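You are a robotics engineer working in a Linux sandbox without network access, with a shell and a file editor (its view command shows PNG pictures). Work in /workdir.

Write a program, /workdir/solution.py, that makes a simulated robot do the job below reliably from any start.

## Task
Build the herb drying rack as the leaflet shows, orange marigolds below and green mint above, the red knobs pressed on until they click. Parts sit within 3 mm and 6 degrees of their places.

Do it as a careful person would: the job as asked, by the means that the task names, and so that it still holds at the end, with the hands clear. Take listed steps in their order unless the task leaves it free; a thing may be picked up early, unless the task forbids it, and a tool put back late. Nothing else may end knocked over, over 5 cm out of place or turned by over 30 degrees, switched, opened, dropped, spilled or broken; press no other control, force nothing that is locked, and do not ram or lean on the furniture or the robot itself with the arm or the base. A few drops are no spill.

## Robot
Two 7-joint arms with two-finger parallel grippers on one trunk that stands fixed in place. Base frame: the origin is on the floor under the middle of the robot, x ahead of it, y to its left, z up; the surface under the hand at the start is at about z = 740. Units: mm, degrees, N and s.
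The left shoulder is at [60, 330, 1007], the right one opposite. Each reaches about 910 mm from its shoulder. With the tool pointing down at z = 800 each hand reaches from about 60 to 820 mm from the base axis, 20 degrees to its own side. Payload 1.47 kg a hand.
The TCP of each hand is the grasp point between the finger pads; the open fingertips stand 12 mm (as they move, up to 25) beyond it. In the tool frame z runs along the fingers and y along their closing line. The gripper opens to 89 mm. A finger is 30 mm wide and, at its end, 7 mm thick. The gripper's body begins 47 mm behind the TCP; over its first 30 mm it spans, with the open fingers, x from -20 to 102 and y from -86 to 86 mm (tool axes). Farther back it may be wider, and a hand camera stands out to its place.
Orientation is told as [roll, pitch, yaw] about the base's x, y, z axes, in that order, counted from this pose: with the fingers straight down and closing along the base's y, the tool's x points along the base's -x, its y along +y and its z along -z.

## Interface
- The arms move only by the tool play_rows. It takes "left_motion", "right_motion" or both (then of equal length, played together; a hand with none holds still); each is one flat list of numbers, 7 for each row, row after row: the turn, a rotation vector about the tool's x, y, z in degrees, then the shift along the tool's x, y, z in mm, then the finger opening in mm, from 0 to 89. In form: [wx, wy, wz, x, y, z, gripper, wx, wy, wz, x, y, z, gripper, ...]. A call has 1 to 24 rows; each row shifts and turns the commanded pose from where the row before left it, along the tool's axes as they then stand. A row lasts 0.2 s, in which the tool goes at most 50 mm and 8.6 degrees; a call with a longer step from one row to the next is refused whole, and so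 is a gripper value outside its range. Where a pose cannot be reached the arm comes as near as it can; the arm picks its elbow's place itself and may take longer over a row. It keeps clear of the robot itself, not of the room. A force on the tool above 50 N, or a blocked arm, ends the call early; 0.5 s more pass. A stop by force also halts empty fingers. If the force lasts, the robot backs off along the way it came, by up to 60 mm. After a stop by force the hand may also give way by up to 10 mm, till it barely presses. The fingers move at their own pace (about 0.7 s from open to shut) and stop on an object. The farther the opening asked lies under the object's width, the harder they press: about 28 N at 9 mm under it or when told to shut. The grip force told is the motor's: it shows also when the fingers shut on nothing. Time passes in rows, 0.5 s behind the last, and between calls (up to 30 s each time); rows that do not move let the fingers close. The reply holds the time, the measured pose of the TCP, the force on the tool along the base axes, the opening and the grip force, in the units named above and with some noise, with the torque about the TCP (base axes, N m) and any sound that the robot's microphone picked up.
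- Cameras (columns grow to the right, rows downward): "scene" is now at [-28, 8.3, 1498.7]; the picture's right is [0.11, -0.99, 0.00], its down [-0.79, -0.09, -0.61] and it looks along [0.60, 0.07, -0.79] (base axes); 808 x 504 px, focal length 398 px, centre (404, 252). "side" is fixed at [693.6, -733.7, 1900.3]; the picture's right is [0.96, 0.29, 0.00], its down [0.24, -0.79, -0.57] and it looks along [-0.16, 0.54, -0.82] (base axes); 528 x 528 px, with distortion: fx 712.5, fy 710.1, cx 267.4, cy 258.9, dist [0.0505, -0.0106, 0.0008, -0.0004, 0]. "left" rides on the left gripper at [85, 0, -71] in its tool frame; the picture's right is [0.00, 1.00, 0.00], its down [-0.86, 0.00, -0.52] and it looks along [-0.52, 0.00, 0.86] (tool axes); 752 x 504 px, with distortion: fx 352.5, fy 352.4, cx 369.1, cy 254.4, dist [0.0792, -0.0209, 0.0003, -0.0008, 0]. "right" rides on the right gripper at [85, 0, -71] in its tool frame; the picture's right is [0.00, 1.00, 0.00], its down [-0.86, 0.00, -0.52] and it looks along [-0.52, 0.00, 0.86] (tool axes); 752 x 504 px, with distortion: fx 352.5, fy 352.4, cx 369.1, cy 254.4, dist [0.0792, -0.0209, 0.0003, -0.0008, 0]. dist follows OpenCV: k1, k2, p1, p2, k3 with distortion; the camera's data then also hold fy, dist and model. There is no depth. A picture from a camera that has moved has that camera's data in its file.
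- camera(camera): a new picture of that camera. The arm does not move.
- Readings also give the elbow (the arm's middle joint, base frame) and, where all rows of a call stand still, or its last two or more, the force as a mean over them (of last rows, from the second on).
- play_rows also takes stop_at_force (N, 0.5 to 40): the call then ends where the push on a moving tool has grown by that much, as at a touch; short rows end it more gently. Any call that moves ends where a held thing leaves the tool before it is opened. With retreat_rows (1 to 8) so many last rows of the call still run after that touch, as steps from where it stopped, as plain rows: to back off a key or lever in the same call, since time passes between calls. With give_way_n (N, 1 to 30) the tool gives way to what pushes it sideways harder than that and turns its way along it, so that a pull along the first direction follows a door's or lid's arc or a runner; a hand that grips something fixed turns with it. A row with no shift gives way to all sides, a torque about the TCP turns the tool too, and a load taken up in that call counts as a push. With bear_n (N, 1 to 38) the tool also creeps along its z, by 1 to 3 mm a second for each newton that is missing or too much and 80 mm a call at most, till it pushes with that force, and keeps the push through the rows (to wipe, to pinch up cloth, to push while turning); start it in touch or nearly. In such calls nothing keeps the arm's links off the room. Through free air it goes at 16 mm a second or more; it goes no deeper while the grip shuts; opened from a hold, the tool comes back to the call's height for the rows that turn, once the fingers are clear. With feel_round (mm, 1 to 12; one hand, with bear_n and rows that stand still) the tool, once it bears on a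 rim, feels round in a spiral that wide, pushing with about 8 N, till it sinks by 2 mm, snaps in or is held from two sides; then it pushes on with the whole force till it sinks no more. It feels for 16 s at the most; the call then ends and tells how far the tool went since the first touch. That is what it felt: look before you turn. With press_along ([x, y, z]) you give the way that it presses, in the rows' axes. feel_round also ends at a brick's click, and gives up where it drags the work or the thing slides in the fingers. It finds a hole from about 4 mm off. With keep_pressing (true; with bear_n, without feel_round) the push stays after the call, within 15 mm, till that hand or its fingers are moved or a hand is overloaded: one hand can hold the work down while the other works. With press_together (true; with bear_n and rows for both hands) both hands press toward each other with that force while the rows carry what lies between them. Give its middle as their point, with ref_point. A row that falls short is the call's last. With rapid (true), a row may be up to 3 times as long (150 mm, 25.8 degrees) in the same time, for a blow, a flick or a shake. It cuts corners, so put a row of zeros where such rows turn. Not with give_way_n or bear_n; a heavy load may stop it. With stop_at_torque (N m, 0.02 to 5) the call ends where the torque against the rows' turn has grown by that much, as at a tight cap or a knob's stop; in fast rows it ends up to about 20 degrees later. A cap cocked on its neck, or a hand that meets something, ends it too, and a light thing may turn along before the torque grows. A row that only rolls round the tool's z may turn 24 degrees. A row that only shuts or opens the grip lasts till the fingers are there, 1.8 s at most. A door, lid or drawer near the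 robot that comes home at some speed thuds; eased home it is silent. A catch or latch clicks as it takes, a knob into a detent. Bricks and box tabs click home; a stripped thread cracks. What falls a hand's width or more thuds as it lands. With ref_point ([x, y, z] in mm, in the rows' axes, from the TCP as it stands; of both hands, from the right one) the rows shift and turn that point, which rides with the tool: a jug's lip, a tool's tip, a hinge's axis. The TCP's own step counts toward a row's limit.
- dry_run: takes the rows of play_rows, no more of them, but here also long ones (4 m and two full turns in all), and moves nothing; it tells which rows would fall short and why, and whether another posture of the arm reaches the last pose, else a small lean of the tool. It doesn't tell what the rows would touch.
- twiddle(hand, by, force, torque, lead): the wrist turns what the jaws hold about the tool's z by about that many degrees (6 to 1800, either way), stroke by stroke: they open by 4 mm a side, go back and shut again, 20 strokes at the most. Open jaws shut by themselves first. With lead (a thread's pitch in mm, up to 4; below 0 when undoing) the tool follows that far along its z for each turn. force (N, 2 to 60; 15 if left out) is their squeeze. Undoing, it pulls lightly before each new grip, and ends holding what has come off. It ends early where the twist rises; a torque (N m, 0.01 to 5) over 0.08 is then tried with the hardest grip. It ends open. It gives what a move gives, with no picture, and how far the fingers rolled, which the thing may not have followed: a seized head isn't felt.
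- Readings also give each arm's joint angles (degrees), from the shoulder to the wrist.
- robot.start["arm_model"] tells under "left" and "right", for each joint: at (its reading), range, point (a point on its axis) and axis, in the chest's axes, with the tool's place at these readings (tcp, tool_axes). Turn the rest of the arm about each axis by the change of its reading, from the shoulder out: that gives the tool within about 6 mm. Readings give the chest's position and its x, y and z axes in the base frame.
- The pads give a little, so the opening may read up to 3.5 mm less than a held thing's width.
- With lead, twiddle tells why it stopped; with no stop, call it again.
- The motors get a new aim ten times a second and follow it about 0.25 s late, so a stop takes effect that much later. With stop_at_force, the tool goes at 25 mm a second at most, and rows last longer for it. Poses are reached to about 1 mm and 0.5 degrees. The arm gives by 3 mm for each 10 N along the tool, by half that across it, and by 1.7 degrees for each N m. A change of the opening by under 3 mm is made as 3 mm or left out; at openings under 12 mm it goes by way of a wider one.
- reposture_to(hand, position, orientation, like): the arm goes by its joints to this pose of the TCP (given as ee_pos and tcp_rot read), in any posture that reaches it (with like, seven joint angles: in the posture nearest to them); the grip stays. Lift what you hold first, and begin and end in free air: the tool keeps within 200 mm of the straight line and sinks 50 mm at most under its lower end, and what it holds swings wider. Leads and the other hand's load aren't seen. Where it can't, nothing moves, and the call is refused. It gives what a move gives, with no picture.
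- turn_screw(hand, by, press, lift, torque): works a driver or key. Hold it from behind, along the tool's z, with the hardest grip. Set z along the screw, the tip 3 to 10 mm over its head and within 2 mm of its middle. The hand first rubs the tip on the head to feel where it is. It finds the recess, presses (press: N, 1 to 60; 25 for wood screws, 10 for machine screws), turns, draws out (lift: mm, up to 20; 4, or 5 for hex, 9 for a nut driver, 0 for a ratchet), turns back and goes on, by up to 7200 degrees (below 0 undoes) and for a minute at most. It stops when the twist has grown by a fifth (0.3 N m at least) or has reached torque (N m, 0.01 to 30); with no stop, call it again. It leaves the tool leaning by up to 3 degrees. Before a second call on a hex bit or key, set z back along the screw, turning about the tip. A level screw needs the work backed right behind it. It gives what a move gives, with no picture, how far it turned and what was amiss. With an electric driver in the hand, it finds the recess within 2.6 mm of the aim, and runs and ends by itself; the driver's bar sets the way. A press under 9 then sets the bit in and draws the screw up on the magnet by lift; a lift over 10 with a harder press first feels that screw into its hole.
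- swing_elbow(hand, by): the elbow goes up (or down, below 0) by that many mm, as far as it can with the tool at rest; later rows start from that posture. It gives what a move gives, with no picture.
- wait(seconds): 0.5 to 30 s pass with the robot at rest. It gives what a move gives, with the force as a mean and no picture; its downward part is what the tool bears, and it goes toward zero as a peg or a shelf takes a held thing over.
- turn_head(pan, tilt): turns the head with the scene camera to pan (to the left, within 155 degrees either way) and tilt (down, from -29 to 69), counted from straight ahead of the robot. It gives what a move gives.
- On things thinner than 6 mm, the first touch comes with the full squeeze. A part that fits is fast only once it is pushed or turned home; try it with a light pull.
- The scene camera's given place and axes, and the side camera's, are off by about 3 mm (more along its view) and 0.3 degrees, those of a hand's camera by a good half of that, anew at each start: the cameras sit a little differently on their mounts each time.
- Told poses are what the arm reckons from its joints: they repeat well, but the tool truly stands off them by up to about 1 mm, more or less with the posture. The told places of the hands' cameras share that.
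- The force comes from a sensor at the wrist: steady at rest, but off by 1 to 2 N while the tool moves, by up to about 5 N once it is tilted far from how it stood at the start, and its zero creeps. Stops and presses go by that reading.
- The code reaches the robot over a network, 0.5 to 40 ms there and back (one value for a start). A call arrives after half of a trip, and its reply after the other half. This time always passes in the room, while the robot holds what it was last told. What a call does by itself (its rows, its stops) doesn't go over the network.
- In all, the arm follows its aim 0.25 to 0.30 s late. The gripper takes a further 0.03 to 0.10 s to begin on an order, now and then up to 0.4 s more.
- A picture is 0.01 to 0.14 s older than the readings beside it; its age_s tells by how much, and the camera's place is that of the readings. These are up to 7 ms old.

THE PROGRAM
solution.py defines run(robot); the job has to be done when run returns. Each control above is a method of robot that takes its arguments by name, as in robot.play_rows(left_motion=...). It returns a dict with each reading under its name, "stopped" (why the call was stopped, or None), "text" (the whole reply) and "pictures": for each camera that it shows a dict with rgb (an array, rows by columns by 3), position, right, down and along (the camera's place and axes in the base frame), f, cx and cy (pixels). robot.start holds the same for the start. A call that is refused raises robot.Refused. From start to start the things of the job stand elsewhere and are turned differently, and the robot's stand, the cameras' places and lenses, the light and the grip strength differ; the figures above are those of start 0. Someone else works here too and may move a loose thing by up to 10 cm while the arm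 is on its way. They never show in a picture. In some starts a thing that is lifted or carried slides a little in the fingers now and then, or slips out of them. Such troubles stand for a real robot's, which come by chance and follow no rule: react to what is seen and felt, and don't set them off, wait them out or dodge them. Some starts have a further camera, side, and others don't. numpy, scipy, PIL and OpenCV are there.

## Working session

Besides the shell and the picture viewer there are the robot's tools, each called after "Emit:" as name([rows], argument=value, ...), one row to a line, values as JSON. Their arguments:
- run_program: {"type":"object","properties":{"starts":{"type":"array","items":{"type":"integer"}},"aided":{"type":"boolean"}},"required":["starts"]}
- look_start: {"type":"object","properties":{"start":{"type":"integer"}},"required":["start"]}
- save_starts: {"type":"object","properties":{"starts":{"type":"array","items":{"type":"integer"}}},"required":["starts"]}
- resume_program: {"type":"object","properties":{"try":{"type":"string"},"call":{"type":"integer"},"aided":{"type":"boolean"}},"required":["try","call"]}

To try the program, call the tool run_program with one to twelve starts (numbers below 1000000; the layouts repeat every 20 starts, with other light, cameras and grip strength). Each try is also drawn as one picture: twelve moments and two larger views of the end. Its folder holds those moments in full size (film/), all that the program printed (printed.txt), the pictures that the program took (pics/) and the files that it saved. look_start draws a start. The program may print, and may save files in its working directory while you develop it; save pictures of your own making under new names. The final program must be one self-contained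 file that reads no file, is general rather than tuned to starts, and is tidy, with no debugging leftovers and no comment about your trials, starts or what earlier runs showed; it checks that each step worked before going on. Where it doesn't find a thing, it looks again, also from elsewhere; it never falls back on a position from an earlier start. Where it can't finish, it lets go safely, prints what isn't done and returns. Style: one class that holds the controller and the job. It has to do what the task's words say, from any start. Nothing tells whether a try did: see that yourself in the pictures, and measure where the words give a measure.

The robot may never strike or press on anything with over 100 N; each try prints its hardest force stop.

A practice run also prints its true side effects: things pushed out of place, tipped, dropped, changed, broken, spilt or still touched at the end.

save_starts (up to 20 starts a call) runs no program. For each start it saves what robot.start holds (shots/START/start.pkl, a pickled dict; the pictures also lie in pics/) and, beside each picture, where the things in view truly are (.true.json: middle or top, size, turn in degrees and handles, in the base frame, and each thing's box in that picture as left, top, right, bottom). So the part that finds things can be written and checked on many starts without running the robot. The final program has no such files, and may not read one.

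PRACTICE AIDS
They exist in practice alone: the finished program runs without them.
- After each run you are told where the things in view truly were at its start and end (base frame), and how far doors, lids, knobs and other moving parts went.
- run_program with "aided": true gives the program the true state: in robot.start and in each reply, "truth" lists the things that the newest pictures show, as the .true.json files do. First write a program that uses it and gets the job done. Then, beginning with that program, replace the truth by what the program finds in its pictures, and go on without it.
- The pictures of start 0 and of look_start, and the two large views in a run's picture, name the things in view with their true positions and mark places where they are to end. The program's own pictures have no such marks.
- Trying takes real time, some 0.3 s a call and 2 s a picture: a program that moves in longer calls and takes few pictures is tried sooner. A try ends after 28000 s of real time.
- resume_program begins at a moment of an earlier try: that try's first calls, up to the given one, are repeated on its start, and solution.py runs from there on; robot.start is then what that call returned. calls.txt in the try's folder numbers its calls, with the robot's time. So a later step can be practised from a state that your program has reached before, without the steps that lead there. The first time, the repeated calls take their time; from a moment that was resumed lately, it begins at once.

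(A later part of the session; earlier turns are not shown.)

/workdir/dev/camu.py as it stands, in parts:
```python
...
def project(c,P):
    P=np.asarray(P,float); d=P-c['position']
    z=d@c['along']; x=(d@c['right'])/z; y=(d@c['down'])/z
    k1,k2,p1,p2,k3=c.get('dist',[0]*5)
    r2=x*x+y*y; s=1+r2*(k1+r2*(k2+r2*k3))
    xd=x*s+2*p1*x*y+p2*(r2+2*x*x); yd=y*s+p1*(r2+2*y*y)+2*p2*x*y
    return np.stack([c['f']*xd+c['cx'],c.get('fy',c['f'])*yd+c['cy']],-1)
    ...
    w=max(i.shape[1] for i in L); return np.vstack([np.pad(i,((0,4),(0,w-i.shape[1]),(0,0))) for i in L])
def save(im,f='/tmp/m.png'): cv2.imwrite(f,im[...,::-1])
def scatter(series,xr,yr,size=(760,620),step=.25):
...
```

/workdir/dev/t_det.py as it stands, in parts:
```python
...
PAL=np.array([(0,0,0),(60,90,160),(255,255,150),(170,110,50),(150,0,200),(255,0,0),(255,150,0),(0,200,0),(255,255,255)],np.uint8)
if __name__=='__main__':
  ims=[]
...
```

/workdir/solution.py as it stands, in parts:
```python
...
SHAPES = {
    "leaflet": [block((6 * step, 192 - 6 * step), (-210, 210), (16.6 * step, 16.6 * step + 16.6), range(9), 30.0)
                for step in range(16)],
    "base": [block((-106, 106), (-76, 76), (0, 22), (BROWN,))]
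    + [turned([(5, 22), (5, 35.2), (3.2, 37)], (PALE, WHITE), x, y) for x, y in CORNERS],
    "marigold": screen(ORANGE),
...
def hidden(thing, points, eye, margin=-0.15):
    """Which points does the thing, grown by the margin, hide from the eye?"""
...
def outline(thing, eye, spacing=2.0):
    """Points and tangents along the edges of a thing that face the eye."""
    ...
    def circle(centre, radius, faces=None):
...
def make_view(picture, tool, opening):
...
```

Emit:
run_program(starts=[0,1], aided=true)

```text
start 0: the program ran to its end; ended at 531 s after 377 calls; force stops 0; side effects: none; picture: runs/009_start0/film.png
truly, at the start (base frame, mm): drying rack base middle [609.0, 178.0, 758.0], turned 120.0 degrees; marigold screen middle [727.0, 424.0, 753.0], turned 161.0 degrees; mint screen middle [596.0, -170.0, 753.0], turned -77.0 degrees; short post middle [418.0, 125.0, 780.0], turned -42.0 degrees; long post middle [489.0, 419.0, 789.0], turned -121.0 degrees; short post middle [425.0, 202.0, 780.0], turned 36.0 degrees; long post middle [417.0, -114.0, 789.0], turned -104.0 degrees; short post middle [441.0, 300.0, 780.0], turned -68.0 degrees; long post middle [548.0, 418.0, 789.0], turned -113.0 degrees; short post middle [641.0, 7.0, 780.0], turned 88.0 degrees; long post middle [555.0, -347.0, 789.0], turned -56.0 degrees; post knob middle [427.0, -281.0, 754.0], turned 136.0 degrees; post knob middle [407.0, 79.0, 754.0], turned -176.0 degrees; post knob middle [350.0, 149.0, 754.0], turned 32.0 degrees; post knob middle [414.0, -25.0, 754.0], turned 168.0 degrees
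truly, at the end (base frame, mm): drying rack base middle [608.0, 177.0, 758.0], turned 120.0 degrees; marigold screen middle [609.0, 177.0, 825.0], turned 120.0 degrees; mint screen middle [609.0, 177.0, 911.0], turned -60.0 degrees; short post middle [601.0, 72.0, 802.0], turned -42.0 degrees; long post middle [515.0, 225.0, 877.0], turned -152.0 degrees; short post middle [515.0, 225.0, 802.0], turned 35.0 degrees; long post middle [703.0, 129.0, 877.0], turned -74.0 degrees; short post middle [615.0, 282.0, 802.0], turned -69.0 degrees; long post middle [616.0, 282.0, 877.0], turned -123.0 degrees; short post middle [702.0, 129.0, 802.0], turned 103.0 degrees; long post middle [601.0, 72.0, 877.0], turned -23.0 degrees; post knob middle [703.0, 129.0, 928.0], turned 165.0 degrees; post knob middle [616.0, 282.0, 928.0], turned -146.0 degrees; post knob middle [514.0, 225.0, 928.0], turned 47.0 degrees; post knob middle [601.0, 72.0, 928.0], turned -178.0 degrees; lavender basket middle [474.0, -725.0, 763.0], turned -90.0 degrees
t0 dyaw-0.4
[478s r1036 p95]   play left {'bear_n': 7} [702.1, 131.8, 946.7] F [-1.1, 0.3, 7.4] w 23.6 None None
[481s r1038 p96]   load True [0.82, 0.82] grip [-2.3  0.3 31.7] axis[ 8.3 -0.2] ERR[ 1.4 -1.5  0.5] tt1
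[481s r1038 p96]   push_on False left -1.1 xy [0.2 0.8]
[484s r1049 p97]   load True [0.92, 0.92] grip [-5.7  0.2 32.7] axis[15.3 -0.3] ERR[ 0.1  0.3 -1.1] tt7
[484s r1049 p97]   rack [0.75, 0.83] [703.5 127.9 915.2] sl0.1 yaw119.7 ERR[ 0.8 -1.8  1. ] tt0 dyaw-0.3
[486s r1063 p97]   play left {'bear_n': 7} [702.3, 131.1, 946.8] F [-1.4, 0.4, 7.1] w 23.6 None None
[489s r1065 p98]   load True [0.77, 0.77] grip [-2.4  0.4 31.7] axis[ 8.8 -0.3] ERR[ 0.5 -1.   0.5] tt0
[489s r1065 p98]   push_on False left -1.4 xy [0.4 0.3]
[492s r1075 p99]   load True [0.9, 0.9] grip [-5.4  0.4 32.5] axis[15.2 -0.3] ERR[-0.   0.3 -0.9] tt7
[492s r1075 p99]   rack [0.73, 0.83] [703.9 127.8 915. ] sl0.1 yaw119.8 ERR[ 0.7 -1.9  1. ] tt0 dyaw-0.2
[494s r1089 p99]   play left {'bear_n': 7} [702.9, 130.3, 947.0] F [-1.3, 0.6, 6.5] w 23.6 None None
[497s r1091 p100]   load True [0.8, 0.82] grip [-2.7  0.3 31.8] axis[ 9.1 -0.3] ERR[ 1.  -0.5 -0.4] tt1
[497s r1091 p100]   push_on False left -0.8 xy [ 0.5 -0.7]
[500s r1101 p101]   load True [0.88, 0.88] grip [-5.8  0.7 32.8] axis[15.3 -0.3] ERR[ 0.4  0.3 -1.2] tt7
[500s r1101 p101]   rack [0.75, 0.85] [703.8 127.8 914.7] sl0.1 yaw119.7 ERR[ 0.5 -1.7  0.8] tt0 dyaw-0.3
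[502s r1116 p101]   play left {'bear_n': 7} [703.3, 130.8, 947.0] F [-1.4, 0.4, 6.5] w 23.6 None None
[505s r1117 p102]   load True [0.8, 0.82] grip [-2.9  0.4 31.9] axis[ 9.2 -0.4] ERR[ 0.2 -1.1 -0.5] tt0
[505s r1117 p102]   push_on False left -0.9 xy [ 0.6 -0.1]
[508s r1126 p103]   load True [0.87, 0.94] grip [-3.5  0.2 32.8] axis[16.6 -0.3] ERR[ 0.3  0.1 -1.6] tt9
[508s r1126 p103]   rack [0.75, 0.84] [704.1 127.5 915. ] sl0.1 yaw119.7 ERR[ 0.8 -1.9  1.1] tt0 dyaw-0.3
[510s r1140 p103]   play left {'bear_n': 7} [701.9, 132.7, 946.0] F [-1.3, 0.3, 6.8] w 23.6 None None
[513s r1142 p104]   load True [0.86, 0.85] grip [-1.   0.3 32. ] axis[11.5 -0.4] ERR[ 0.4 -0.5 -1. ] tt1
[513s r1142 p104]   push_on True left -1.4 xy [ 0.8 -0.2]
[516s r1151 p105]   rack [0.73, 0.79] [703.7 127.6 914.7] sl0.2 yaw119.6 ERR[ 0.5 -1.9  0.8] tt0 dyaw-0.4
[520s r1167 p105]   play left {'bear_n': 22, 'keep_pressing': True} [703.6, 134.8, 967.1] F [-2.3, 1.2, 22.0] w 0.0 None snap
[526s r1173 p105] SEATED knob [0.73, 0.79, 0.92, 0.9] True ERR[ 0.7 -1.5 -2. ] tt0
The rack is built.

start 1: the program ran to its end; ended at 603 s after 488 calls; force stops 0; side effects: none; picture: runs/009_start1/film.png
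truly, at the start (base frame, mm): drying rack base middle [553.0, 117.0, 758.0], turned 16.0 degrees; marigold screen middle [637.0, 385.0, 753.0], turned -95.0 degrees; mint screen middle [585.0, -214.0, 753.0], turned -71.0 degrees; short post middle [423.0, 536.0, 780.0], turned 35.0 degrees; long post middle [440.0, 391.0, 789.0], turned -85.0 degrees; short post middle [337.0, 68.0, 780.0], turned -49.0 degrees; long post middle [403.0, -89.0, 789.0], turned -65.0 degrees; short post middle [399.0, 77.0, 780.0], turned 175.0 degrees; long post middle [483.0, 464.0, 789.0], turned -124.0 degrees; short post middle [650.0, -16.0, 780.0], turned -140.0 degrees; long post middle [367.0, -255.0, 789.0], turned -87.0 degrees; post knob middle [363.0, 425.0, 754.0], turned 11.0 degrees; post knob middle [494.0, 329.0, 754.0], turned 152.0 degrees; post knob middle [399.0, 199.0, 754.0], turned 99.0 degrees; post knob middle [286.0, 65.0, 754.0], turned 140.0 degrees; leaflet middle [820.0, 48.0, 873.0], turned -91.0 degrees
truly, at the end (base frame, mm): drying rack base middle [553.0, 117.0, 758.0], turned 16.0 degrees; marigold screen middle [637.0, 385.0, 753.0], turned -95.0 degrees; mint screen middle [585.0, -214.0, 753.0], turned -71.0 degrees; short post middle [621.0, 197.0, 802.0], turned -9.0 degrees; long post middle [440.0, 391.0, 789.0], turned -85.0 degrees; short post middle [653.0, 85.0, 802.0], turned -17.0 degrees; long post middle [403.0, -89.0, 789.0], turned -65.0 degrees; short post middle [484.0, 37.0, 802.0], turned 161.0 degrees; long post middle [483.0, 464.0, 789.0], turned -124.0 degrees; short post middle [452.0, 148.0, 802.0], turned -125.0 degrees; long post middle [367.0, -255.0, 789.0], turned -87.0 degrees; post knob middle [363.0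, 425.0, 754.0], turned 11.0 degrees; post knob middle [494.0, 329.0, 754.0], turned 152.0 degrees; post knob middle [399.0, 199.0, 754.0], turned 99.0 degrees; post knob middle [286.0, 65.0, 754.0], turned 140.0 degrees; lavender basket middle [424.0, -725.0, 763.0], turned -90.0 degrees
r994 p134]   measure marigold False [0.35] [637.4 387.1 740. ] sl0.0 yaw85.0 ERR[ 0.3  2.1 -0. ] tt0 dyaw-0.0
[563s r994 p134] LOSE marigold [637.4 387.1 740. ] sl0.0 yaw85.0
Trying again: a marigold screen is not where it was.
[564s r996 p134] missing ['marigold'] []
[567s r1001 p135] look_at [637.4 387.1] left [ 644.2  347.7 1059.8]
[567s r1002 p135] found marigold [637.6 384.9 740. ] sl0.0 yaw84.8 ERR[ 0.6 -0.1 -0. ] tt0 dyaw-0.2
[567s r1003 p135] PLAN marigold [637.6 384.9 740. ] seat left cost 0.3 to [552.3 116.  812. ] twist 169>130 lean 0>0 w14
[570s r1007 p136]   measure marigold True [0.55] [637.4 386.5 740. ] sl0.0 yaw84.9 ERR[ 0.4  1.5 -0. ] tt0 dyaw-0.1
[574s r1013 p137]   measure marigold False [0.31] [637.4 386.5 740. ] sl0.0 yaw84.9 ERR[ 0.4  1.5 -0. ] tt0 dyaw-0.1
[574s r1013 p137] LOSE marigold [637.4 386.5 740. ] sl0.0 yaw84.9
Trying again: a marigold screen is not where it was.
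[576s r1015 p137] missing ['marigold'] []
[579s r1020 p138] look_at [637.4 386.5] left [ 644.5  347.4 1059.9]
[579s r1020 p138] found marigold [638.9 383.2 740. ] sl0.0 yaw84.9 ERR[ 1.9 -1.8 -0. ] tt0 dyaw-0.1
[579s r1021 p138] PLAN marigold [638.9 383.2 740. ] seat left cost 0.3 to [552.3 116.  812. ] twist 170>130 lean 0>0 w14
[582s r1027 p139]   measure marigold True [0.54] [636.9 386.7 740. ] sl0.0 yaw85.2 ERR[-0.1  1.7 -0. ] tt0 dyaw0.2
[586s r1033 p140]   measure marigold False [0.35] [636.9 386.7 740. ] sl0.0 yaw85.2 ERR[-0.1  1.7 -0. ] tt0 dyaw0.2
[586s r1033 p140] LOSE marigold [636.9 386.7 740. ] sl0.0 yaw85.2
Trying again: a marigold screen is not where it was.
[588s r1035 p140] missing ['marigold'] []
[591s r1041 p141] look_at [636.9 386.7] left [ 643.8  346.9 1059.9]
[591s r1041 p141] found marigold [638.1 384.5 740. ] sl0.0 yaw85.0 ERR[ 1.1 -0.5 -0. ] tt0 dyaw-0.0
[591s r1042 p141] PLAN marigold [638.1 384.5 740. ] seat left cost 0.3 to [552.3 116.  812. ] twist 170>130 lean 0>0 w14
[594s r1047 p142]   measure marigold True [0.51] [637.3 387.8 740. ] sl0.0 yaw85.0 ERR[ 0.3  2.8 -0. ] tt0 dyaw0.0
[598s r1053 p143]   measure marigold False [0.35] [637.3 387.8 740. ] sl0.0 yaw85.0 ERR[ 0.3  2.8 -0. ] tt0 dyaw0.0
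[598s r1053 p143] LOSE marigold [637.3 387.8 740. ] sl0.0 yaw85.0
Trying again: a marigold screen is not where it was.
Not done: a marigold screen is not on; a long post is not on; a long post is not on; a long post is not on; a long post is not on; a mint screen is not on; a knob is not on; a knob is not on; a knob is not on; a knob is not on.
```

```bash
cd /workdir && cut -c1-200 runs/009_start0/printed.txt | sed -n 17,220p
```

```text
[0s r17 p0] PLAN short [423.5 201.7 740. ] seat left cost 0.2 to [512.4 226.6 762. ] twist 64>57 lean 0>0 w21
[11s r21 p1]   measure short True [0.84] [424.1 201.8 740. ] sl0.0 yaw45.0 ERR[-0.9 -0.2  0.5] tt0
[11s r22 p1]   measure short False [1.0] [438.6 301.5 740. ] sl0.0 yaw0.0 ERR[-2.4  1.5  0.5] tt0
[16s r29 p2]   measure short True [0.86] [424.5 201.9 740. ] sl0.0 yaw45.0 ERR[-0.5 -0.1  0.5] tt0
[16s r29 p2]   measure knob False [0.4] [405.5  79.3 740. ] sl0.0 yaw-0.0 ERR[-1.5  0.3 -0. ] tt0
[16s r29 p2]   measure knob False [0.32] [347.6 148.5 740. ] sl0.0 yaw-0.0 ERR[-2.4 -0.5 -0. ] tt0
[16s r29 p2]   measure short False [0.0] [438.6 301.5 740. ] sl0.0 yaw0.0 ERR[-2.4  1.5  0.5] tt0
[22s r41 p3]   load True [0.94, 0.94] grip [-0.5  0.  52.1] axis[-0.2  0.1] ERR[-1.2  0.4  0.4] tt0
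[22s r41 p3]   rack [0.92, 0.94] [513.7 224.9 761.6] sl0.2 yaw119.6 ERR[-1.4 -1.1  0.3] tt0 dyaw-0.4
[24s r49 p3]   play left {'bear_n': 7} [513.6, 224.5, 814.7] F [-0.5, 0.9, 4.8] w 20.8 None None
[27s r51 p4]   load True [0.8, 0.8] grip [-0.6  0.2 51.7] axis[-0.3  0.2] ERR[-1.   0.3  1.5] tt0
[27s r51 p4]   push_on True left 1.0 xy [0.3 0. ]
[30s r57 p5]   rack [0.92, 0.95] [512.9 224.5 762.7] sl0.3 yaw119.9 ERR[-2.  -1.   0.6] tt0 dyaw-0.1
[30s r58 p5] SEATED short [0.92, 0.95, 0.91, 0.68] True ERR[-2.2 -0.5  0.5] tt0
[30s r59 p5] PLAN short [438.6 301.5 740. ] seat left cost 0.0 to [613.4 282.2 762. ] twist 64>65 lean 0>0 w21
[32s r62 p6]   measure short True [0.98] [439.5 298.8 740. ] sl0.0 yaw60.0 ERR[-1.5 -1.3  0.5] tt0
[37s r70 p7]   measure short True [0.92] [440.2 299.8 740. ] sl0.0 yaw60.0 ERR[-0.8 -0.2  0.5] tt0
[43s r82 p8]   load True [0.88, 0.9] grip [-0.   0.1 51.4] axis[-0.   0.1] ERR[-0.9 -0.2  0.6] tt0
[43s r82 p8]   rack [0.83, 0.96] [614.1 281.3 762.6] sl0.3 yaw119.8 ERR[-1.5 -1.9  1.4] tt0 dyaw-0.2
[45s r90 p8]   play left {'bear_n': 7} [614.5, 281.9, 813.9] F [-1.5, 3.3, 7.7] w 20.8 None None
[48s r93 p9]   load True [0.78, 0.79] grip [-0.2  0.2 51.2] axis[0.3 0. ] ERR[-0.7  0.   1.2] tt0
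[48s r93 p9]   push_on True left -0.1 xy [0.1 0.6]
[51s r100 p10]   rack [0.81, 0.89] [613.7 281.2 762. ] sl0.3 yaw119.9 ERR[-1.7 -1.   0.9] tt0 dyaw-0.1
[51s r100 p10] SEATED short [0.81, 0.89, 0.95, 0.92] True ERR[-1.4 -0.9  0.5] tt0
[51s r102 p10] PLAN short [416.9 124.1 740. ] seat left cost 0.1 to [600.8  70.7 762. ] twist 90>86 lean 0>0 w21
[54s r107 p11]   measure short True [0.9] [416.8 124.3 740. ] sl0.0 yaw60.0 ERR[-1.2 -0.7  0.5] tt0
[59s r114 p12]   measure short True [0.92] [417.1 125.1 740. ] sl0.0 yaw60.0 ERR[-0.8  0.1  0.5] tt0
[65s r128 p13]   load True [0.93, 0.93] grip [-0.9  0.6 52.4] axis[ 0.2 -0.1] ERR[-1.1 -0.2 -0.2] tt0
[65s r128 p13]   rack [0.93, 0.91] [600.4  70.6 763.2] sl0.3 yaw119.8 ERR[-2.  -1.2  1.2] tt0 dyaw-0.2
[67s r137 p13]   play left {'bear_n': 7} [600.8, 70.8, 814.5] F [0.1, 2.0, 4.9] w 20.8 None None
[70s r139 p14]   load True [0.9, 0.74] grip [-1.   0.1 52.1] axis[ 0.1 -0. ] ERR[-0.8 -0.4  0.9] tt0
[70s r139 p14]   push_on True left -1.0 xy [0.3 0.9]
[73s r146 p15]   rack [0.8, 0.87] [600.6  68.6 763.6] sl0.3 yaw119.7 ERR[-1.6 -3.2  2. ] tt0 dyaw-0.3
[73s r146 p15] SEATED short [0.8, 0.87, 0.94, 0.94] True ERR[-1.6 -3.4  0.5] tt0
[73s r149 p15] PLAN short [638.8   7.5 740. ] seat left cost 0.6 to [701.2 126.  762. ] twist 119>122 lean 0>0 w21
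[76s r152 p16]   measure short True [0.94] [640.4   5.4 740. ] sl0.0 yaw90.0 ERR[-0.6 -1.6  0.5] tt0
[81s r159 p17]   measure short True [0.93] [640.6   6.  740. ] sl0.0 yaw90.0 ERR[-0.4 -1.   0.5] tt0
[87s r170 p18]   load True [0.95, 0.93] grip [-0.9  0.2 51.6] axis[ 0.2 -0.1] ERR[ 0.5 -1.   0.2] tt0
[87s r170 p18]   rack [0.85, 0.84] [703.1 127.7 763.2] sl0.0 yaw119.8 ERR[ 0.1 -1.7  1.6] tt0 dyaw-0.2
[88s r179 p18]   play left {'bear_n': 7} [703.9, 128.0, 826.2] F [-3.4, 1.3, 6.4] w 20.8 None None
[91s r185 p18]   play left {'bear_n': 10, 'give_way_n': 2} [702.2, 127.7, 813.7] F [-4.3, 1.1, 10.5] w 20.8 None None
[94s r188 p19]   load True [0.86, 0.85] grip [-0.9  0.6 51.3] axis[ 0.4 -0.5] ERR[-0.1 -0.8 -0.1] tt0
[94s r188 p19]   push_on True left -1.0 xy [-1.2  0.7]
[98s r195 p20]   rack [0.92, 0.92] [702.1 127.2 762.5] sl0.1 yaw119.4 ERR[ 0.4 -1.5  1.2] tt0 dyaw-0.6
[98s r195 p20] SEATED short [0.92, 0.92, 0.91, 0.76] True ERR[ 0.  -1.8  0.5] tt0
[98s r196 p20] PLAN marigold [723.6 425.7 740. ] seat left cost 0.5 to [608.3 175.5 812. ] twist 243>225 lean 0>0 w14
[103s r204 p21]   measure marigold True [0.9] [727.5 427.6 740. ] sl0.0 yaw161.5 ERR[0.5 3.6 0. ] tt0 dyaw0.5
[108s r211 p22]   measure marigold True [0.53] [728.5 426.7 740. ] sl0.0 yaw161.4 ERR[1.5 2.7 0. ] tt0 dyaw0.4
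[110s r216 p23]   measure marigold False [0.38] [728.5 426.7 740. ] sl0.0 yaw161.4 ERR[1.5 2.7 0. ] tt0 dyaw0.4
[110s r216 p23] LOSE marigold [728.5 426.7 740. ] sl0.0 yaw161.4
Trying again: a marigold screen is not where it was.
[112s r218 p23] missing ['marigold'] []
[115s r223 p24] look_at [728.5 426.7] left [ 621.3  516.9 1059.9]
[115s r223 p24] found marigold [723.9 426.2 740. ] sl0.0 yaw161.4 ERR[-3.1  2.2  0. ] tt0 dyaw0.4
[115s r224 p24] PLAN marigold [723.9 426.2 740. ] seat left cost 0.4 to [608.3 175.5 812. ] twist 243>225 lean 0>0 w14
[118s r230 p25]   measure marigold True [0.78] [727.6 426.6 740. ] sl0.0 yaw161.2 ERR[0.6 2.6 0. ] tt0 dyaw0.2
[122s r236 p26]   measure marigold True [0.57] [727.9 427.  740.1] sl0.0 yaw161.4 ERR[0.9 3.  0.1] tt0 dyaw0.4
[124s r240 p27]   measure marigold False [0.39] [727.9 427.  740.1] sl0.0 yaw161.4 ERR[0.9 3.  0.1] tt0 dyaw0.4
[124s r240 p27] LOSE marigold [727.9 427.  740.1] sl0.0 yaw161.4
Trying again: a marigold screen is not where it was.
[127s r243 p27] missing ['marigold'] []
[129s r248 p28] look_at [727.9 427. ] left [ 620.6  516.9 1060. ]
[129s r248 p28] found marigold [723.2 427.2 740. ] sl0.0 yaw161.6 ERR[-3.8  3.2  0. ] tt0 dyaw0.6
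[129s r250 p28] PLAN marigold [723.2 427.2 740. ] seat left cost 0.3 to [608.3 175.5 812. ] twist 243>225 lean 0>0 w14
[133s r255 p29]   measure marigold True [0.83] [727.9 426.8 740. ] sl0.0 yaw161.4 ERR[0.9 2.8 0. ] tt0 dyaw0.4
[138s r262 p30]   measure marigold True [0.56] [727.7 426.9 740.1] sl0.0 yaw161.4 ERR[0.7 2.9 0.1] tt0 dyaw0.4
[140s r266 p31]   measure marigold False [0.4] [727.7 426.9 740.1] sl0.0 yaw161.4 ERR[0.7 2.9 0.1] tt0 dyaw0.4
[140s r266 p31] LOSE marigold [727.7 426.9 740.1] sl0.0 yaw161.4
Trying again: a marigold screen is not where it was.
[142s r269 p31] missing ['marigold'] []
[144s r274 p32] look_at [727.7 426.9] left [ 620.6  516.6 1060.1]
[144s r274 p32] found marigold [724.  426.1 740. ] sl0.0 yaw161.4 ERR[-3.   2.1  0. ] tt0 dyaw0.4
[144s r276 p32] PLAN marigold [724.  426.1 740. ] seat left cost 0.4 to [608.3 175.5 812. ] twist 243>225 lean 0>0 w14
[148s r280 p33]   measure marigold True [0.87] [727.7 427.4 740. ] sl0.0 yaw161.5 ERR[0.7 3.4 0. ] tt0 dyaw0.5
[152s r286 p34]   measure marigold True [0.49] [728.3 427.1 740. ] sl0.0 yaw161.3 ERR[1.3 3.1 0. ] tt0 dyaw0.3
[154s r291 p35]   measure marigold False [0.41] [728.3 427.1 740. ] sl0.0 yaw161.3 ERR[1.3 3.1 0. ] tt0 dyaw0.3
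[154s r291 p35] LOSE marigold [728.3 427.1 740. ] sl0.0 yaw161.3
Trying again: a marigold screen is not where it was.
[156s r293 p35] missing ['marigold'] []
[159s r298 p36] look_at [728.3 427.1] left [ 621.1  517.3 1060. ]
[159s r299 p36] found marigold [723.5 426.8 740. ] sl0.0 yaw161.4 ERR[-3.5  2.8  0. ] tt0 dyaw0.4
[159s r300 p36] PLAN marigold [723.5 426.8 740. ] seat left cost 0.3 to [608.3 175.5 812. ] twist 243>225 lean 0>0 w14
[163s r306 p37]   measure marigold True [0.83] [727.9 426.9 740. ] sl0.0 yaw161.4 ERR[0.9 2.9 0. ] tt0 dyaw0.4
[167s r312 p38]   measure marigold True [0.57] [727.8 426.9 740.1] sl0.0 yaw161.4 ERR[0.8 2.9 0.1] tt0 dyaw0.4
[169s r317 p39]   measure marigold False [0.41] [727.8 426.9 740.1] sl0.0 yaw161.4 ERR[0.8 2.9 0.1] tt0 dyaw0.4
[169s r317 p39] LOSE marigold [727.8 426.9 740.1] sl0.0 yaw161.4
Trying again: a marigold screen is not where it was.
[172s r320 p39] missing ['marigold'] []
[174s r324 p40] look_at [727.8 426.9] left [ 620.8  516.9 1059.9]
[174s r325 p40] found marigold [724.  427.3 740. ] sl0.0 yaw161.5 ERR[-3.   3.3  0. ] tt0 dyaw0.5
[174s r326 p40] PLAN marigold [724.  427.3 740. ] seat left cost 0.4 to [608.3 175.5 812. ] twist 243>225 lean 0>0 w14
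[177s r331 p41]   measure marigold True [0.94] [727.6 427.2 740. ] sl0.0 yaw161.4 ERR[0.6 3.2 0. ] tt0 dyaw0.4
[181s r338 p42]   measure marigold True [0.53] [727.8 427.2 740. ] sl0.0 yaw161.4 ERR[0.8 3.2 0. ] tt0 dyaw0.4
[183s r342 p43]   measure marigold True [0.48] [728.  426.8 740.1] sl0.0 yaw161.5 ERR[1.  2.8 0.1] tt0 dyaw0.5
[189s r354 p44]   load True [0.82, 0.82] grip [-0.1  0.7 32.9] axis[0. 0.] ERR[2.7 1.4 1.8] tt0 dyaw0.4
[189s r354 p44]   rack [0.75, 0.8] [611.1 178.7 812.5] sl0.3 yaw119.7 ERR[3.3 1.9 1. ] tt0 dyaw-0.3
[192s r369 p44]   play left {'bear_n': 7} [611.5, 179.0, 850.2] F [-2.1, 0.1, 6.3] w 14.0 None None
[196s r381 p44]   play left {'bear_n': 10, 'give_way_n': 2} [611.5, 179.0, 850.1] F [-2.2, 0.1, 9.9] w 14.0 None None
[200s r383 p45]   load True [0.44, 0.78] grip [-0.5  0.7 36.7] axis[-0.1 -0. ] ERR[2.4 1.2 1.4] tt0 dyaw0.3
[200s r383 p45]   push_on True left 4.8 xy [ 0.8 -0.3]
[203s r394 p46]   rack [0.59, 0.62] [611.5 178.6 812.3] sl0.6 yaw119.5 ERR[3.9 1.8 0.8] tt0 dyaw-0.5
[203s r394 p46] SEATED marigold [0.59, 0.62, 0.88, 0.47] True ERR[3.1 1.9 0. ] tt0 dyaw0.5
[203s r397 p46] PLAN long [545.5 419.7 740. ] seat left cost 0.1 to [619.2 284.1 828. ] twist 200>199 lean 0>0 w21
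[206s r401 p47]   measure long True [0.94] [549.5 418.8 740. ] sl0.0 yaw-150.0 ERR[1.5 0.8 0. ] tt0
[211s r409 p48]   measure long True [0.9] [548.9 418.2 740. ] sl0.0 yaw-150.0 ERR[0.9 0.2 0. ] tt0
[216s r420 p49]   load True [0.9, 0.9] grip [ 1.2  1.1 70.2] axis[ 0.1 -0.2] ERR[2.7 1.1 1. ] tt0
[216s r420 p49]   rack [0.89, 0.92] [618.5 282.4 828.9] sl0.2 yaw119.3 ERR[1.9 0.  1.3] tt0 dyaw0.3
[218s r431 p49]   play left {'bear_n': 7} [617.6, 283.2, 899.3] F [-1.9, 0.3, 6.9] w 20.8 None None
[221s r433 p50]   load True [0.96, 0.89] grip [ 1.2  0.6 69.9] axis[ 0.4 -0.1] ERR[3.2 1.1 1.4] tt0
[221s r433 p50]   push_on True left 0.1 xy [0.6 0. ]
[224s r442 p51]   rack [0.89, 0.87] [618.9 282.9 829. ] sl0.2 yaw119.4 ERR[2.3 0.6 1.2] tt0 dyaw0.4
[224s r442 p51] SEATED long [0.89, 0.87, 0.97, 0.97] True ERR[2.8 0.9 0. ] tt0
[224s r443 p51] PLAN long [493.  420.9 740. ] seat left cost 0.0 to [517.7 226.  828. ] twist 198>192 lean 0>0 w21
[227s r449 p52]   measure long True [0.9] [491.5 420.8 740. ] sl0.0 yaw-150.0 ERR[2.5 1.8 0. ] tt0
[230s r453 p53]   measure long True [0.96] [491.4 420.2 740. ] sl0.0 yaw-150.0 ERR[2.4 1.2 0. ] tt0
[233s r459 p54]   measure long True [0.85] [490.6 419.5 740. ] sl0.0 yaw-150.0 ERR[1.6 0.5 0. ] tt0
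[238s r469 p55]   load True [0.82, 0.83] grip [ 0.3  0.6 71. ] axis[-0.5 -0.1] ERR[ 3.2 -0.1  3. ] tt0
[238s r469 p55]   rack [0.93, 0.94] [517.8 225.2 828.8] sl0.2 yaw119.4 ERR[ 2.7 -0.2  1.2] tt0 dyaw0.4
[240s r481 p55]   play left {'bear_n': 7} [518.6, 225.6, 901.3] F [-2.0, 0.2, 5.1] w 20.8 None None
[243s r483 p56]   load True [0.91, 0.87] grip [-0.6  0.4 72. ] axis[ 0.6 -0.2] ERR[3.3 0.4 1.3] tt0
[243s r483 p56]   push_on True left 1.5 xy [ 0.7 -0.1]
[246s r491 p57]   rack [0.92, 0.94] [517.9 225.  828.3] sl0.3 yaw119.4 ERR[ 3.  -0.5  0.9] tt0 dyaw0.4
[246s r491 p57] SEATED long [0.92, 0.94, 0.97, 0.97] True ERR[ 2.9 -0.1  0. ] tt0
[246s r495 p57] dry left hand would fall short: row 5, 6, 7, 8, 9, 10 (row 5: the arm would meet the other arm; short by 19.0 mm and 2.0 degrees; another posture of the arm reaches the last pose)
[246s r497 p57] dry left hand would fall short: row 5, 6, 7, 8, 9, 10 (row 5: the arm would meet the other arm; short by 19.0 mm and 2.0 degrees; another posture of the arm reaches the last pose)
[246s r500 p57] dry left hand would fall short: row 5, 6, 7, 8, 9, 10 (row 5: the arm would meet the other arm; short by 19.0 mm and 2.0 degrees; another posture of the arm reaches the last pose)
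[246s r503 p57] dry left hand would fall short: row 5, 6, 7, 8, 9, 10 (row 5: the arm would meet the other arm; short by 19.0 mm and 2.0 degrees; another posture of the arm reaches the last pose)
[246s r506 p57] dry left hand would fall short: row 5, 6, 7, 8, 9, 10, 11 (row 5: the arm would meet the other arm; short by 18.0 mm and 2.0 degrees; another posture of the arm reaches the last pose)
[246s r508 p57] dry left hand would fall short: row 5, 6, 7, 8, 9, 10, 11 (row 5: the arm would meet the other arm; short by 18.0 mm and 2.0 degrees; another posture of the arm reaches the last pose)
[246s r511 p57] dry left hand would fall short: row 5, 6, 7, 8, 9, 10, 11, 12 (row 5: the arm would meet the other arm; short by 39.0 mm and 4.0 degrees; another posture of the arm reaches the last po
[246s r514 p57] dry left hand would fall short: row 5, 6, 7, 8, 9, 10, 11 (row 5: the arm would meet the other arm; short by 39.0 mm and 4.0 degrees; another posture of the arm reaches the last pose)
[246s r514 p57] PLAN long [ 414.8 -115.3  740. ] seat None
[252s r518 p57] PLAN long [ 553.4 -348.9  740. ] seat right cost 1.3 to [604.3  71.6 828. ] twist 302>293 lean 0>0 w21
[254s r524 p58]   measure long True [0.97] [ 554.7 -346.4  740. ] sl0.0 yaw-60.0 ERR[-0.3  0.6  0. ] tt0
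[258s r531 p59]   measure long True [0.93] [ 555.5 -346.9  740. ] sl0.0 yaw-60.0 ERR[0.5 0.1 0. ] tt0
[265s r547 p60]   load True [0.79, 0.82] grip [ 0.8 -0.3 70.6] axis[1.3 0.3] ERR[-2.3  1.5  2.1] tt0
[265s r547 p60]   rack [0.84, 0.9] [599.6  72.3 828.1] sl0.0 yaw119.5 ERR[-2.2  0.5  0.1] tt0 dyaw0.5
[267s r560 p60]   play right {'bear_n': 7} [601.4, 71.6, 901.0] F [-1.9, -1.5, 6.8] w 20.8 None None
[270s r563 p61]   load True [0.92, 0.94] grip [ 0.1 -0.6 70.8] axis[1.2 0.2] ERR[-2.1  1.2  2.3] tt1
[270s r563 p61]   push_on True left 2.4 xy [-0.1  0.6]
[274s r573 p62]   rack [0.77, 0.84] [600.   72.5 828.1] sl0.1 yaw119.4 ERR[-1.5  0.6  0.1] tt0 dyaw0.4
[274s r573 p62] SEATED long [0.77, 0.84, 0.98, 0.97] True ERR[-0.9  0.5  0. ] tt0
[279s r583 p62] PLAN long [ 414.8 -115.3  740. ] seat left cost 1.1 to [701.1 129.4 828. ] twist 66>62 lean 0>0 w21
[286s r593 p63]   measure long True [1.0] [ 415.4 -113.1  740. ] sl0.0 yaw15.0 ERR[-1.6  0.9  0. ] tt0
[290s r599 p64]   measure long True [0.88] [ 415.8 -112.9  740. ] sl0.0 yaw15.0 ERR[-1.2  1.1  0. ] tt0
[301s r621 p65]   load True [0.9, 0.89] grip [ 0.4  0.2 70.4] axis[-0.1  0.1] ERR[-1.7 -0.5  1.2] tt0
[301s r622 p65]   rack [0.83, 0.88] [700.7 128.7 828.7] sl0.1 yaw119.6 ERR[-2.1 -0.6  0.6] tt0 dyaw0.6
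[302s r636 p65]   play left {'bear_n': 7} [702.0, 129.4, 899.5] F [-2.7, 0.4, 6.7] w 20.8 None None
[306s r638 p66]   load True [0.95, 0.63] grip [ 0.7  0.3 70.4] axis[0.1 0.1] ERR[-1.9  0.1  1.1] tt0
[306s r638 p66]   push_on True left 0.4 xy [0.9 0.5]
[309s r648 p67]   rack [0.8, 0.8] [700.5 128.2 828.8] sl0.1 yaw119.6 ERR[-2.2 -0.7  0.8] tt0 dyaw0.6
[309s r648 p67] SEATED long [0.8, 0.8, 0.96, 0.86] True ERR[-1.5 -1.8  0. ] tt0
[309s r652 p67] dry left hand would fall short: row 9 (row 9: the arm is stretched; short by 16.0 mm and 0.0 degrees; another posture of the arm reaches the last pose)
[309s r655 p67] dry left hand would fall short: row 9 (row 9: the arm is stretched; short by 16.0 mm and 0.0 degrees; another posture of the arm reaches the last pose)
[309s r660 p67] dry left hand would fall short: row 9, 10, 11, 12 (row 9: the arm is stretched; short by 16.0 mm and 0.0 degrees; another posture of the arm reaches the last pose)
[309s r662 p67] PLAN mint [ 594.1 -171.7  740. ] seat left cost 3.6 to [606.7 176.2 898. ] twist 65>56 lean 30>30 w14
[315s r667 p68]   measure mint True [0.85] [ 593.4 -169.5  740. ] sl0.0 yaw-77.0 ERR[-2.6  0.5 -0. ] tt0 dyaw0.0
[320s r675 p69]   measure mint True [0.69] [ 593.1 -169.3  740. ] sl0.0 yaw-77.0 ERR[-2.9  0.7 -0. ] tt0 dyaw-0.0
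[322s r680 p70]   measure mint True [0.69] [ 593.9 -168.9  739.9] sl0.1 yaw-77.1 ERR[-2.   1.1 -0.1] tt0 dyaw-0.1
[330s r697 p71]   load True [0.77, 0.76] grip [10.4  0.5 34.8] axis[-28.4   0.1] ERR[-1.4  0.2 -0.5] tt0 dyaw-0.3
[330s r697 p71]   rack [0.86, 0.88] [606.1 176.9 897.4] sl0.3 yaw119.5 ERR[-3.4 -0.5 -0.6] tt0 dyaw0.5
[333s r717 p71]   play left {'bear_n': 7} [600.7, 172.2, 932.5] F [-1.6, 1.0, 5.8] w 14.0 None None
[337s r720 p72]   load True [0.79, 0.46] grip [10.6  0.6 34.8] axis[-28.3   0. ] ERR[-1.5  0.8 -0.9] tt0 dyaw0.4
[337s r720 p72]   push_on True left -0.3 xy [ 1.3 -0.3]
[340s r730 p73]   rack [0.88, 0.93] [605.8 176.9 897.8] sl0.0 yaw119.6 ERR[-3.1 -0.1 -0.2] tt0 dyaw0.6
[340s r730 p73] SEATED mint [0.88, 0.93, 0.82, 0.36] True ERR[-3.1 -0.1  0. ] tt0 dyaw0.6
[340s r737 p73] PLAN knob [347.8 149.3 740. ] seat left cost 0.7 to [512.  224.8 914. ] twist 62>58 lean 0>0 w24
[347s r742 p74]   measure knob True [0.77] [347.2 149.  740. ] sl0.0 yaw30.0 ERR[-2.8 -0.  -0. ] tt0
[353s r751 p75]   measure knob True [0.82] [348.6 149.4 740. ] sl0.0 yaw30.0 ERR[-1.4  0.4 -0. ] tt0
[355s r757 p76]   measure knob True [0.82] [348.6 149.6 740. ] sl0.0 yaw30.0 ERR[-1.4  0.6 -0. ] tt0
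[361s r768 p77]   load True [0.85, 0.83] grip [-1.8  0.2 33.8] axis[0.2 0.1] ERR[ 0.3  1.3 -1.5] tt0
[361s r769 p77]   rack [0.83, 0.87] [513.4 224.5 914.9] sl0.0 yaw119.3 ERR[-2.1 -0.9  0.8] tt0 dyaw0.3
[363s r783 p77]   play left {'bear_n': 7} [513.4, 222.7, 948.1] F [-0.6, 1.1, 6.4] w 23.6 None None
[366s r785 p78]   load True [0.92, 0.89] grip [-1.2  0.6 33.6] axis[-0.8  0.2] ERR[-1.   1.1 -0.5] tt0
[366s r785 p78]   push_on True left -0.6 xy [ 1.  -0.3]
[369s r795 p79]   rack [0.83, 0.9] [512.8 224.6 914.4] sl0.1 yaw119.3 ERR[-1.2 -0.8  0.6] tt0 dyaw-0.7
[372s r808 p79]   play left {'bear_n': 22, 'keep_pressing': True} [515.5, 223.5, 966.6] F [-3.9, 1.0, 21.7] w 0.0 None snap
[377s r815 p79] SEATED knob [0.83, 0.9, 0.89, 0.8] True ERR[-2.2 -0.4 -2. ] tt0
[377s r821 p79] PLAN knob [412.6 -22.6 740. ] seat left cost 0.7 to [599.1  71.2 914. ] twist 60>55 lean 0>0 w24
[383s r825 p80]   measure knob True [0.85] [411.4 -24.3 740. ] sl0.0 yaw15.0 ERR[-2.6  0.7 -0. ] tt0
[388s r833 p81]   measure knob True [0.9] [412.7 -24.2 740. ] sl0.0 yaw15.0 ERR[-1.3  0.8 -0. ] tt0
[390s r838 p82]   measure knob True [0.86] [413.2 -23.9 740. ] sl0.0 yaw15.0 ERR[-0.8  1.1 -0. ] tt0
[396s r848 p83]   load True [0.94, 0.31] grip [-0.7  0.7 32.5] axis[0.8 0. ] ERR[-0.5  0.8 -0.7] tt0
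[396s r848 p83]   rack [0.79, 0.83] [599.5  71.9 914.6] sl0.1 yaw119.6 ERR[-2.8  0.3  0.7] tt0 dyaw0.6
[397s r862 p83]   play left {'bear_n': 7} [601.0, 71.4, 947.3] F [-0.3, 0.5, 6.7] w 23.6 None None
[400s r864 p84]   load True [0.86, 0.4] grip [-0.2  0.7 31.8] axis[-0.  0.] ERR[-1.3  1.1  0.5] tt1
[400s r864 p84]   push_on True left 0.3 xy [1.3 0.4]
[404s r873 p85]   rack [0.79, 0.85] [599.4  71.9 915. ] sl0.1 yaw119.6 ERR[-2.8  0.2  1.1] tt0 dyaw-0.4
[407s r888 p85]   play left {'bear_n': 22, 'keep_pressing': True} [602.5, 70.3, 966.5] F [-2.4, 1.1, 22.3] w 0.0 None snap
[412s r894 p85] SEATED knob [0.79, 0.85, 0.62, 0.55] True ERR[-1.6  0.9 -2. ] tt0
[412s r901 p85] PLAN knob [406.8  81.4 740. ] seat left cost 0.7 to [613.3 282.3 914. ] twist 66>65 lean 0>0 w24
[419s r906 p86]   measure knob True [0.51] [407.1  80.6 740. ] sl0.0 yaw30.0 ERR[ 0.1  1.6 -0. ] tt0
[425s r915 p87]   measure knob True [0.91] [406.1  78.7 740. ] sl0.0 yaw30.0 ERR[-0.9 -0.3 -0. ] tt0
[427s r918 p88]   measure knob True [0.82] [406.5  79.2 740. ] sl0.0 yaw30.0 ERR[-0.5  0.1 -0. ] tt0
[434s r933 p89]   load True [0.88, 0.88] grip [-1.1  0.2 33.9] axis[-0.2  0.3] ERR[-0.2  0.8 -0.6] tt0
[434s r933 p89]   rack [0.93, 0.93] [613.8 281.  914.9] sl0.3 yaw119.7 ERR[-1.2 -0.2  0.3] tt0 dyaw-0.3
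[436s r948 p89]   play left {'bear_n': 7} [614.6, 280.3, 948.1] F [-0.7, 0.7, 7.3] w 23.6 None None
[439s r951 p90]   load True [0.85, 0.75] grip [-1.2  0.4 33.7] axis[-0.4  0.3] ERR[-0.1  0.9 -0.6] tt0
[439s r951 p90]   push_on True left -0.6 xy [1.1 0.8]
[442s r961 p91]   rack [0.85, 0.79] [613.9 280.8 914.5] sl0.2 yaw119.6 ERR[-2.2 -1.   0.3] tt0 dyaw-0.4
[445s r974 p91]   play left {'bear_n': 22, 'keep_pressing': True} [617.7, 281.0, 966.5] F [-2.7, 0.7, 22.7] w 0.0 None snap
[451s r979 p91] SEATED knob [0.85, 0.79, 0.88, 0.9] True ERR[-1.1 -0.2 -2. ] tt0
[451s r986 p91] PLAN knob [ 425.2 -283.3  740. ] seat left cost 2.7 to [701.  127.8 914. ] twist 146>133 lean 15>15 w24
[458s r993 p92]   measure knob True [1.0] [ 428.1 -283.2  740. ] sl0.0 yaw90.0 ERR[ 1.1 -2.2 -0. ] tt0
```

View /workdir/runs/009_start0/film.png

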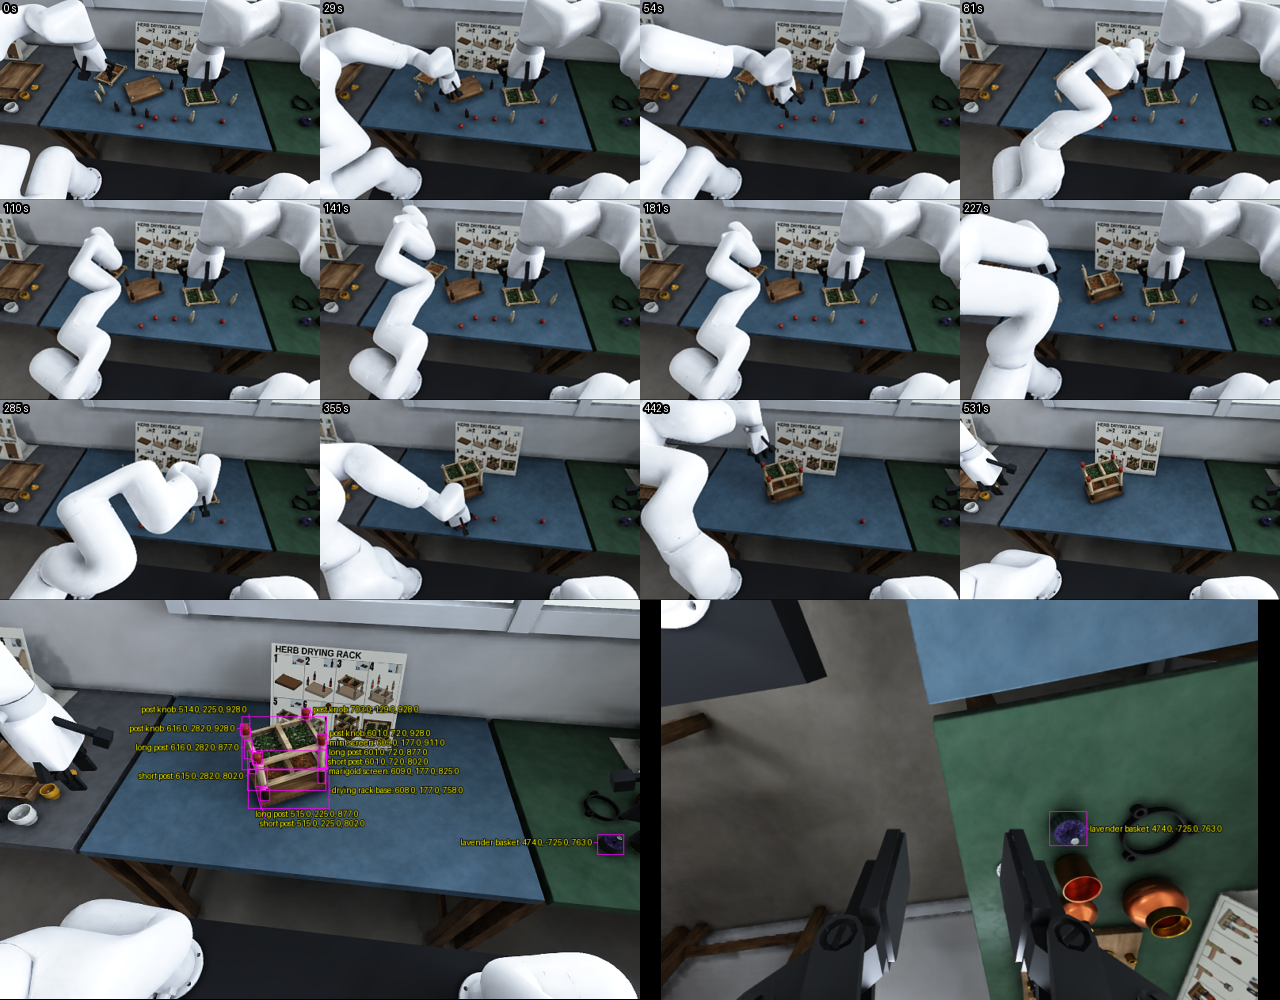

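```bash
cd /workdir && cat dev/camu.py | head -40; ls runs/009_start0/pics | head -20; cat > dev/ov.py <<'E'
import sys,pickle,glob,re; sys.path[:0]=['/workdir','/workdir/dev']
from solution import *
import solution as S
from PIL import Image
def load(run):
    L=pickle.load(open(f'/workdir/runs/{run}/log.pkl','rb'))
    F=sorted([f for f in glob.glob(f'/workdir/runs/{run}/pics/*.png') if not f.split('/')[-1].startswith('000')],key=lambda f:int(f.split('/')[-1].split('_')[0]))
    for e,f in zip(L,F): e['file']=f
    if len(L)!=len(F): print('count mismatch',len(L),len(F))
    return {e['n']:e for e in L}
def view(e):
    pic=dict(e['pic']); pic['rgb']=np.array(Image.open(e['file']).convert('RGB')); v=make_view(pic,e['tool'],e['width']); v.raw=pic['rgb']; return v
def things(e):
    return [SimpleNamespace(kind=k,shape=SHAPES[k],pose=P,seat=s,held=h) for k,P,s,h in e['things'] if P is not None]
def draw(v,T,scale=2,others=()):
    im=cv2.resize(v.raw,None,fx=scale,fy=scale,interpolation=cv2.INTER_CUBIC)
    for t in T:
        p,tg=outline(t,v.eye); seen=np.ones(len(p),bool)
        for o in list(T)+[v.fingers]+list(others): seen&=~hidden(o,p,v.eye)
        seen&=(p-v.eye)@v.axes[2]>10
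        for q in project(v,p[seen]): cv2.circle(im,tuple(int(x) for x in np.rint((q+.5)*scale-.5)),1,(0,255,255),-1)
    return im
PAL=np.array([(0,0,0),(60,90,200),(230,210,150),(140,90,50),(70,30,30),(255,0,0),(255,150,0),(0,180,0),(255,255,255)],np.uint8)
if __name__=='__main__':
    L=load(sys.argv[1]); ims=[]; sc=float(sys.argv[2])
    for n in map(int,sys.argv[3:]):
        v=view(L[n]); im=draw(v,[t for t in things(L[n]) if t.kind!='leaflet'],sc); cv2.putText(im,str(n),(5,25),0,0.9,(255,255,0),2); ims.append(im)
    cols=1 if len(ims)==1 else 2
    while len(ims)%cols: ims.append(ims[0]*0)
    Image.fromarray(np.vstack([np.hstack(ims[i:i+cols]) for i in range(0,len(ims),cols)])).save('/tmp/m.png')
E
python3 dev/ov.py 009_start0 2 23
```

```text
import numpy as np, cv2
def project(c,P):
    P=np.asarray(P,float); d=P-c['position']
    z=d@c['along']; x=(d@c['right'])/z; y=(d@c['down'])/z
    k1,k2,p1,p2,k3=c.get('dist',[0]*5)
    r2=x*x+y*y; s=1+r2*(k1+r2*(k2+r2*k3))
    xd=x*s+2*p1*x*y+p2*(r2+2*x*x); yd=y*s+p1*(r2+2*y*y)+2*p2*x*y
    return np.stack([c['f']*xd+c['cx'],c.get('fy',c['f'])*yd+c['cy']],-1)
def rect(c,o,ex,ey,xr,yr,sc,grid=10):
    xs=np.arange(xr[0],xr[1],1/sc); ys=np.arange(yr[0],yr[1],1/sc)
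    X,Y=np.meshgrid(xs,ys); P=o+X[...,None]*ex+Y[...,None]*ey
    uv=project(c,P).astype(np.float32)
    im=cv2.remap(c['rgb'],uv[...,0],uv[...,1],cv2.INTER_CUBIC)
    im=(255*(im/255.)**.7).astype(np.uint8)
    ov=im.copy()
    for g in range(int(np.ceil(xr[0]/grid))*grid,xr[1],grid):
        u=int(round((g-xr[0])*sc)); cv2.line(ov,(u,0),(u,im.shape[0]),(0,255,255),1); cv2.putText(im,str(g),(u+2,12),0,.4,(255,0,255),1)
    for g in range(int(np.ceil(yr[0]/grid))*grid,yr[1],grid):
        u=int(round((g-yr[0])*sc)); cv2.line(ov,(0,u),(im.shape[1],u),(0,255,255),1); cv2.putText(im,str(g),(2,u-2),0,.4,(255,0,255),1)
    return cv2.addWeighted(im,.75,ov,.25,0)
def hcat(L):
    h=max(i.shape[0] for i in L); return np.hstack([np.pad(i,((0,h-i.shape[0]),(0,4),(0,0))) for i in L])
def vcat(L):
    w=max(i.shape[1] for i in L); return np.vstack([np.pad(i,((0,4),(0,w-i.shape[1]),(0,0))) for i in L])
def save(im,f='/tmp/m.png'): cv2.imwrite(f,im[...,::-1])
def scatter(series,xr,yr,size=(760,620),step=.25):
    im=np.full((size[1],size[0],3),255,np.uint8)
    f=lambda x,y:(((x-xr[0])/(xr[1]-xr[0])*size[0]),((yr[1]-y)/(yr[1]-yr[0])*size[1]))
    for g in np.arange(np.ceil(xr[0]/step)*step,xr[1],step):
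        u=int(f(g,0)[0]); cv2.line(im,(u,0),(u,size[1]),(220,220,220)); cv2.putText(im,'%.2f'%g,(u+1,size[1]-4),0,.35,(0,0,0))
    for g in np.arange(np.ceil(yr[0]/step)*step,yr[1],step):
        u=int(f(0,g)[1]); cv2.line(im,(0,u),(size[0],u),(220,220,220)); cv2.putText(im,'%.2f'%g,(1,u-2),0,.35,(0,0,0))
    for j,(nm,col,x,y) in enumerate(series):
        for u,v in zip(*f(x,y)): cv2.circle(im,(int(u),int(v)),1,col,-1)
        cv2.putText(im,nm,(size[0]-80,14+14*j),0,.45,col)
    return im
000_left.json
000_left.png
000_right.json
000_right.png
000_scene.json
000_scene.png
000_side.json
000_side.png
004_left.json
004_left.png
007_left.json
007_left.png
013_left.json
013_left.png
016_left.json
016_left.png
021_left.json
021_left.png
024_left.json
024_left.png
```

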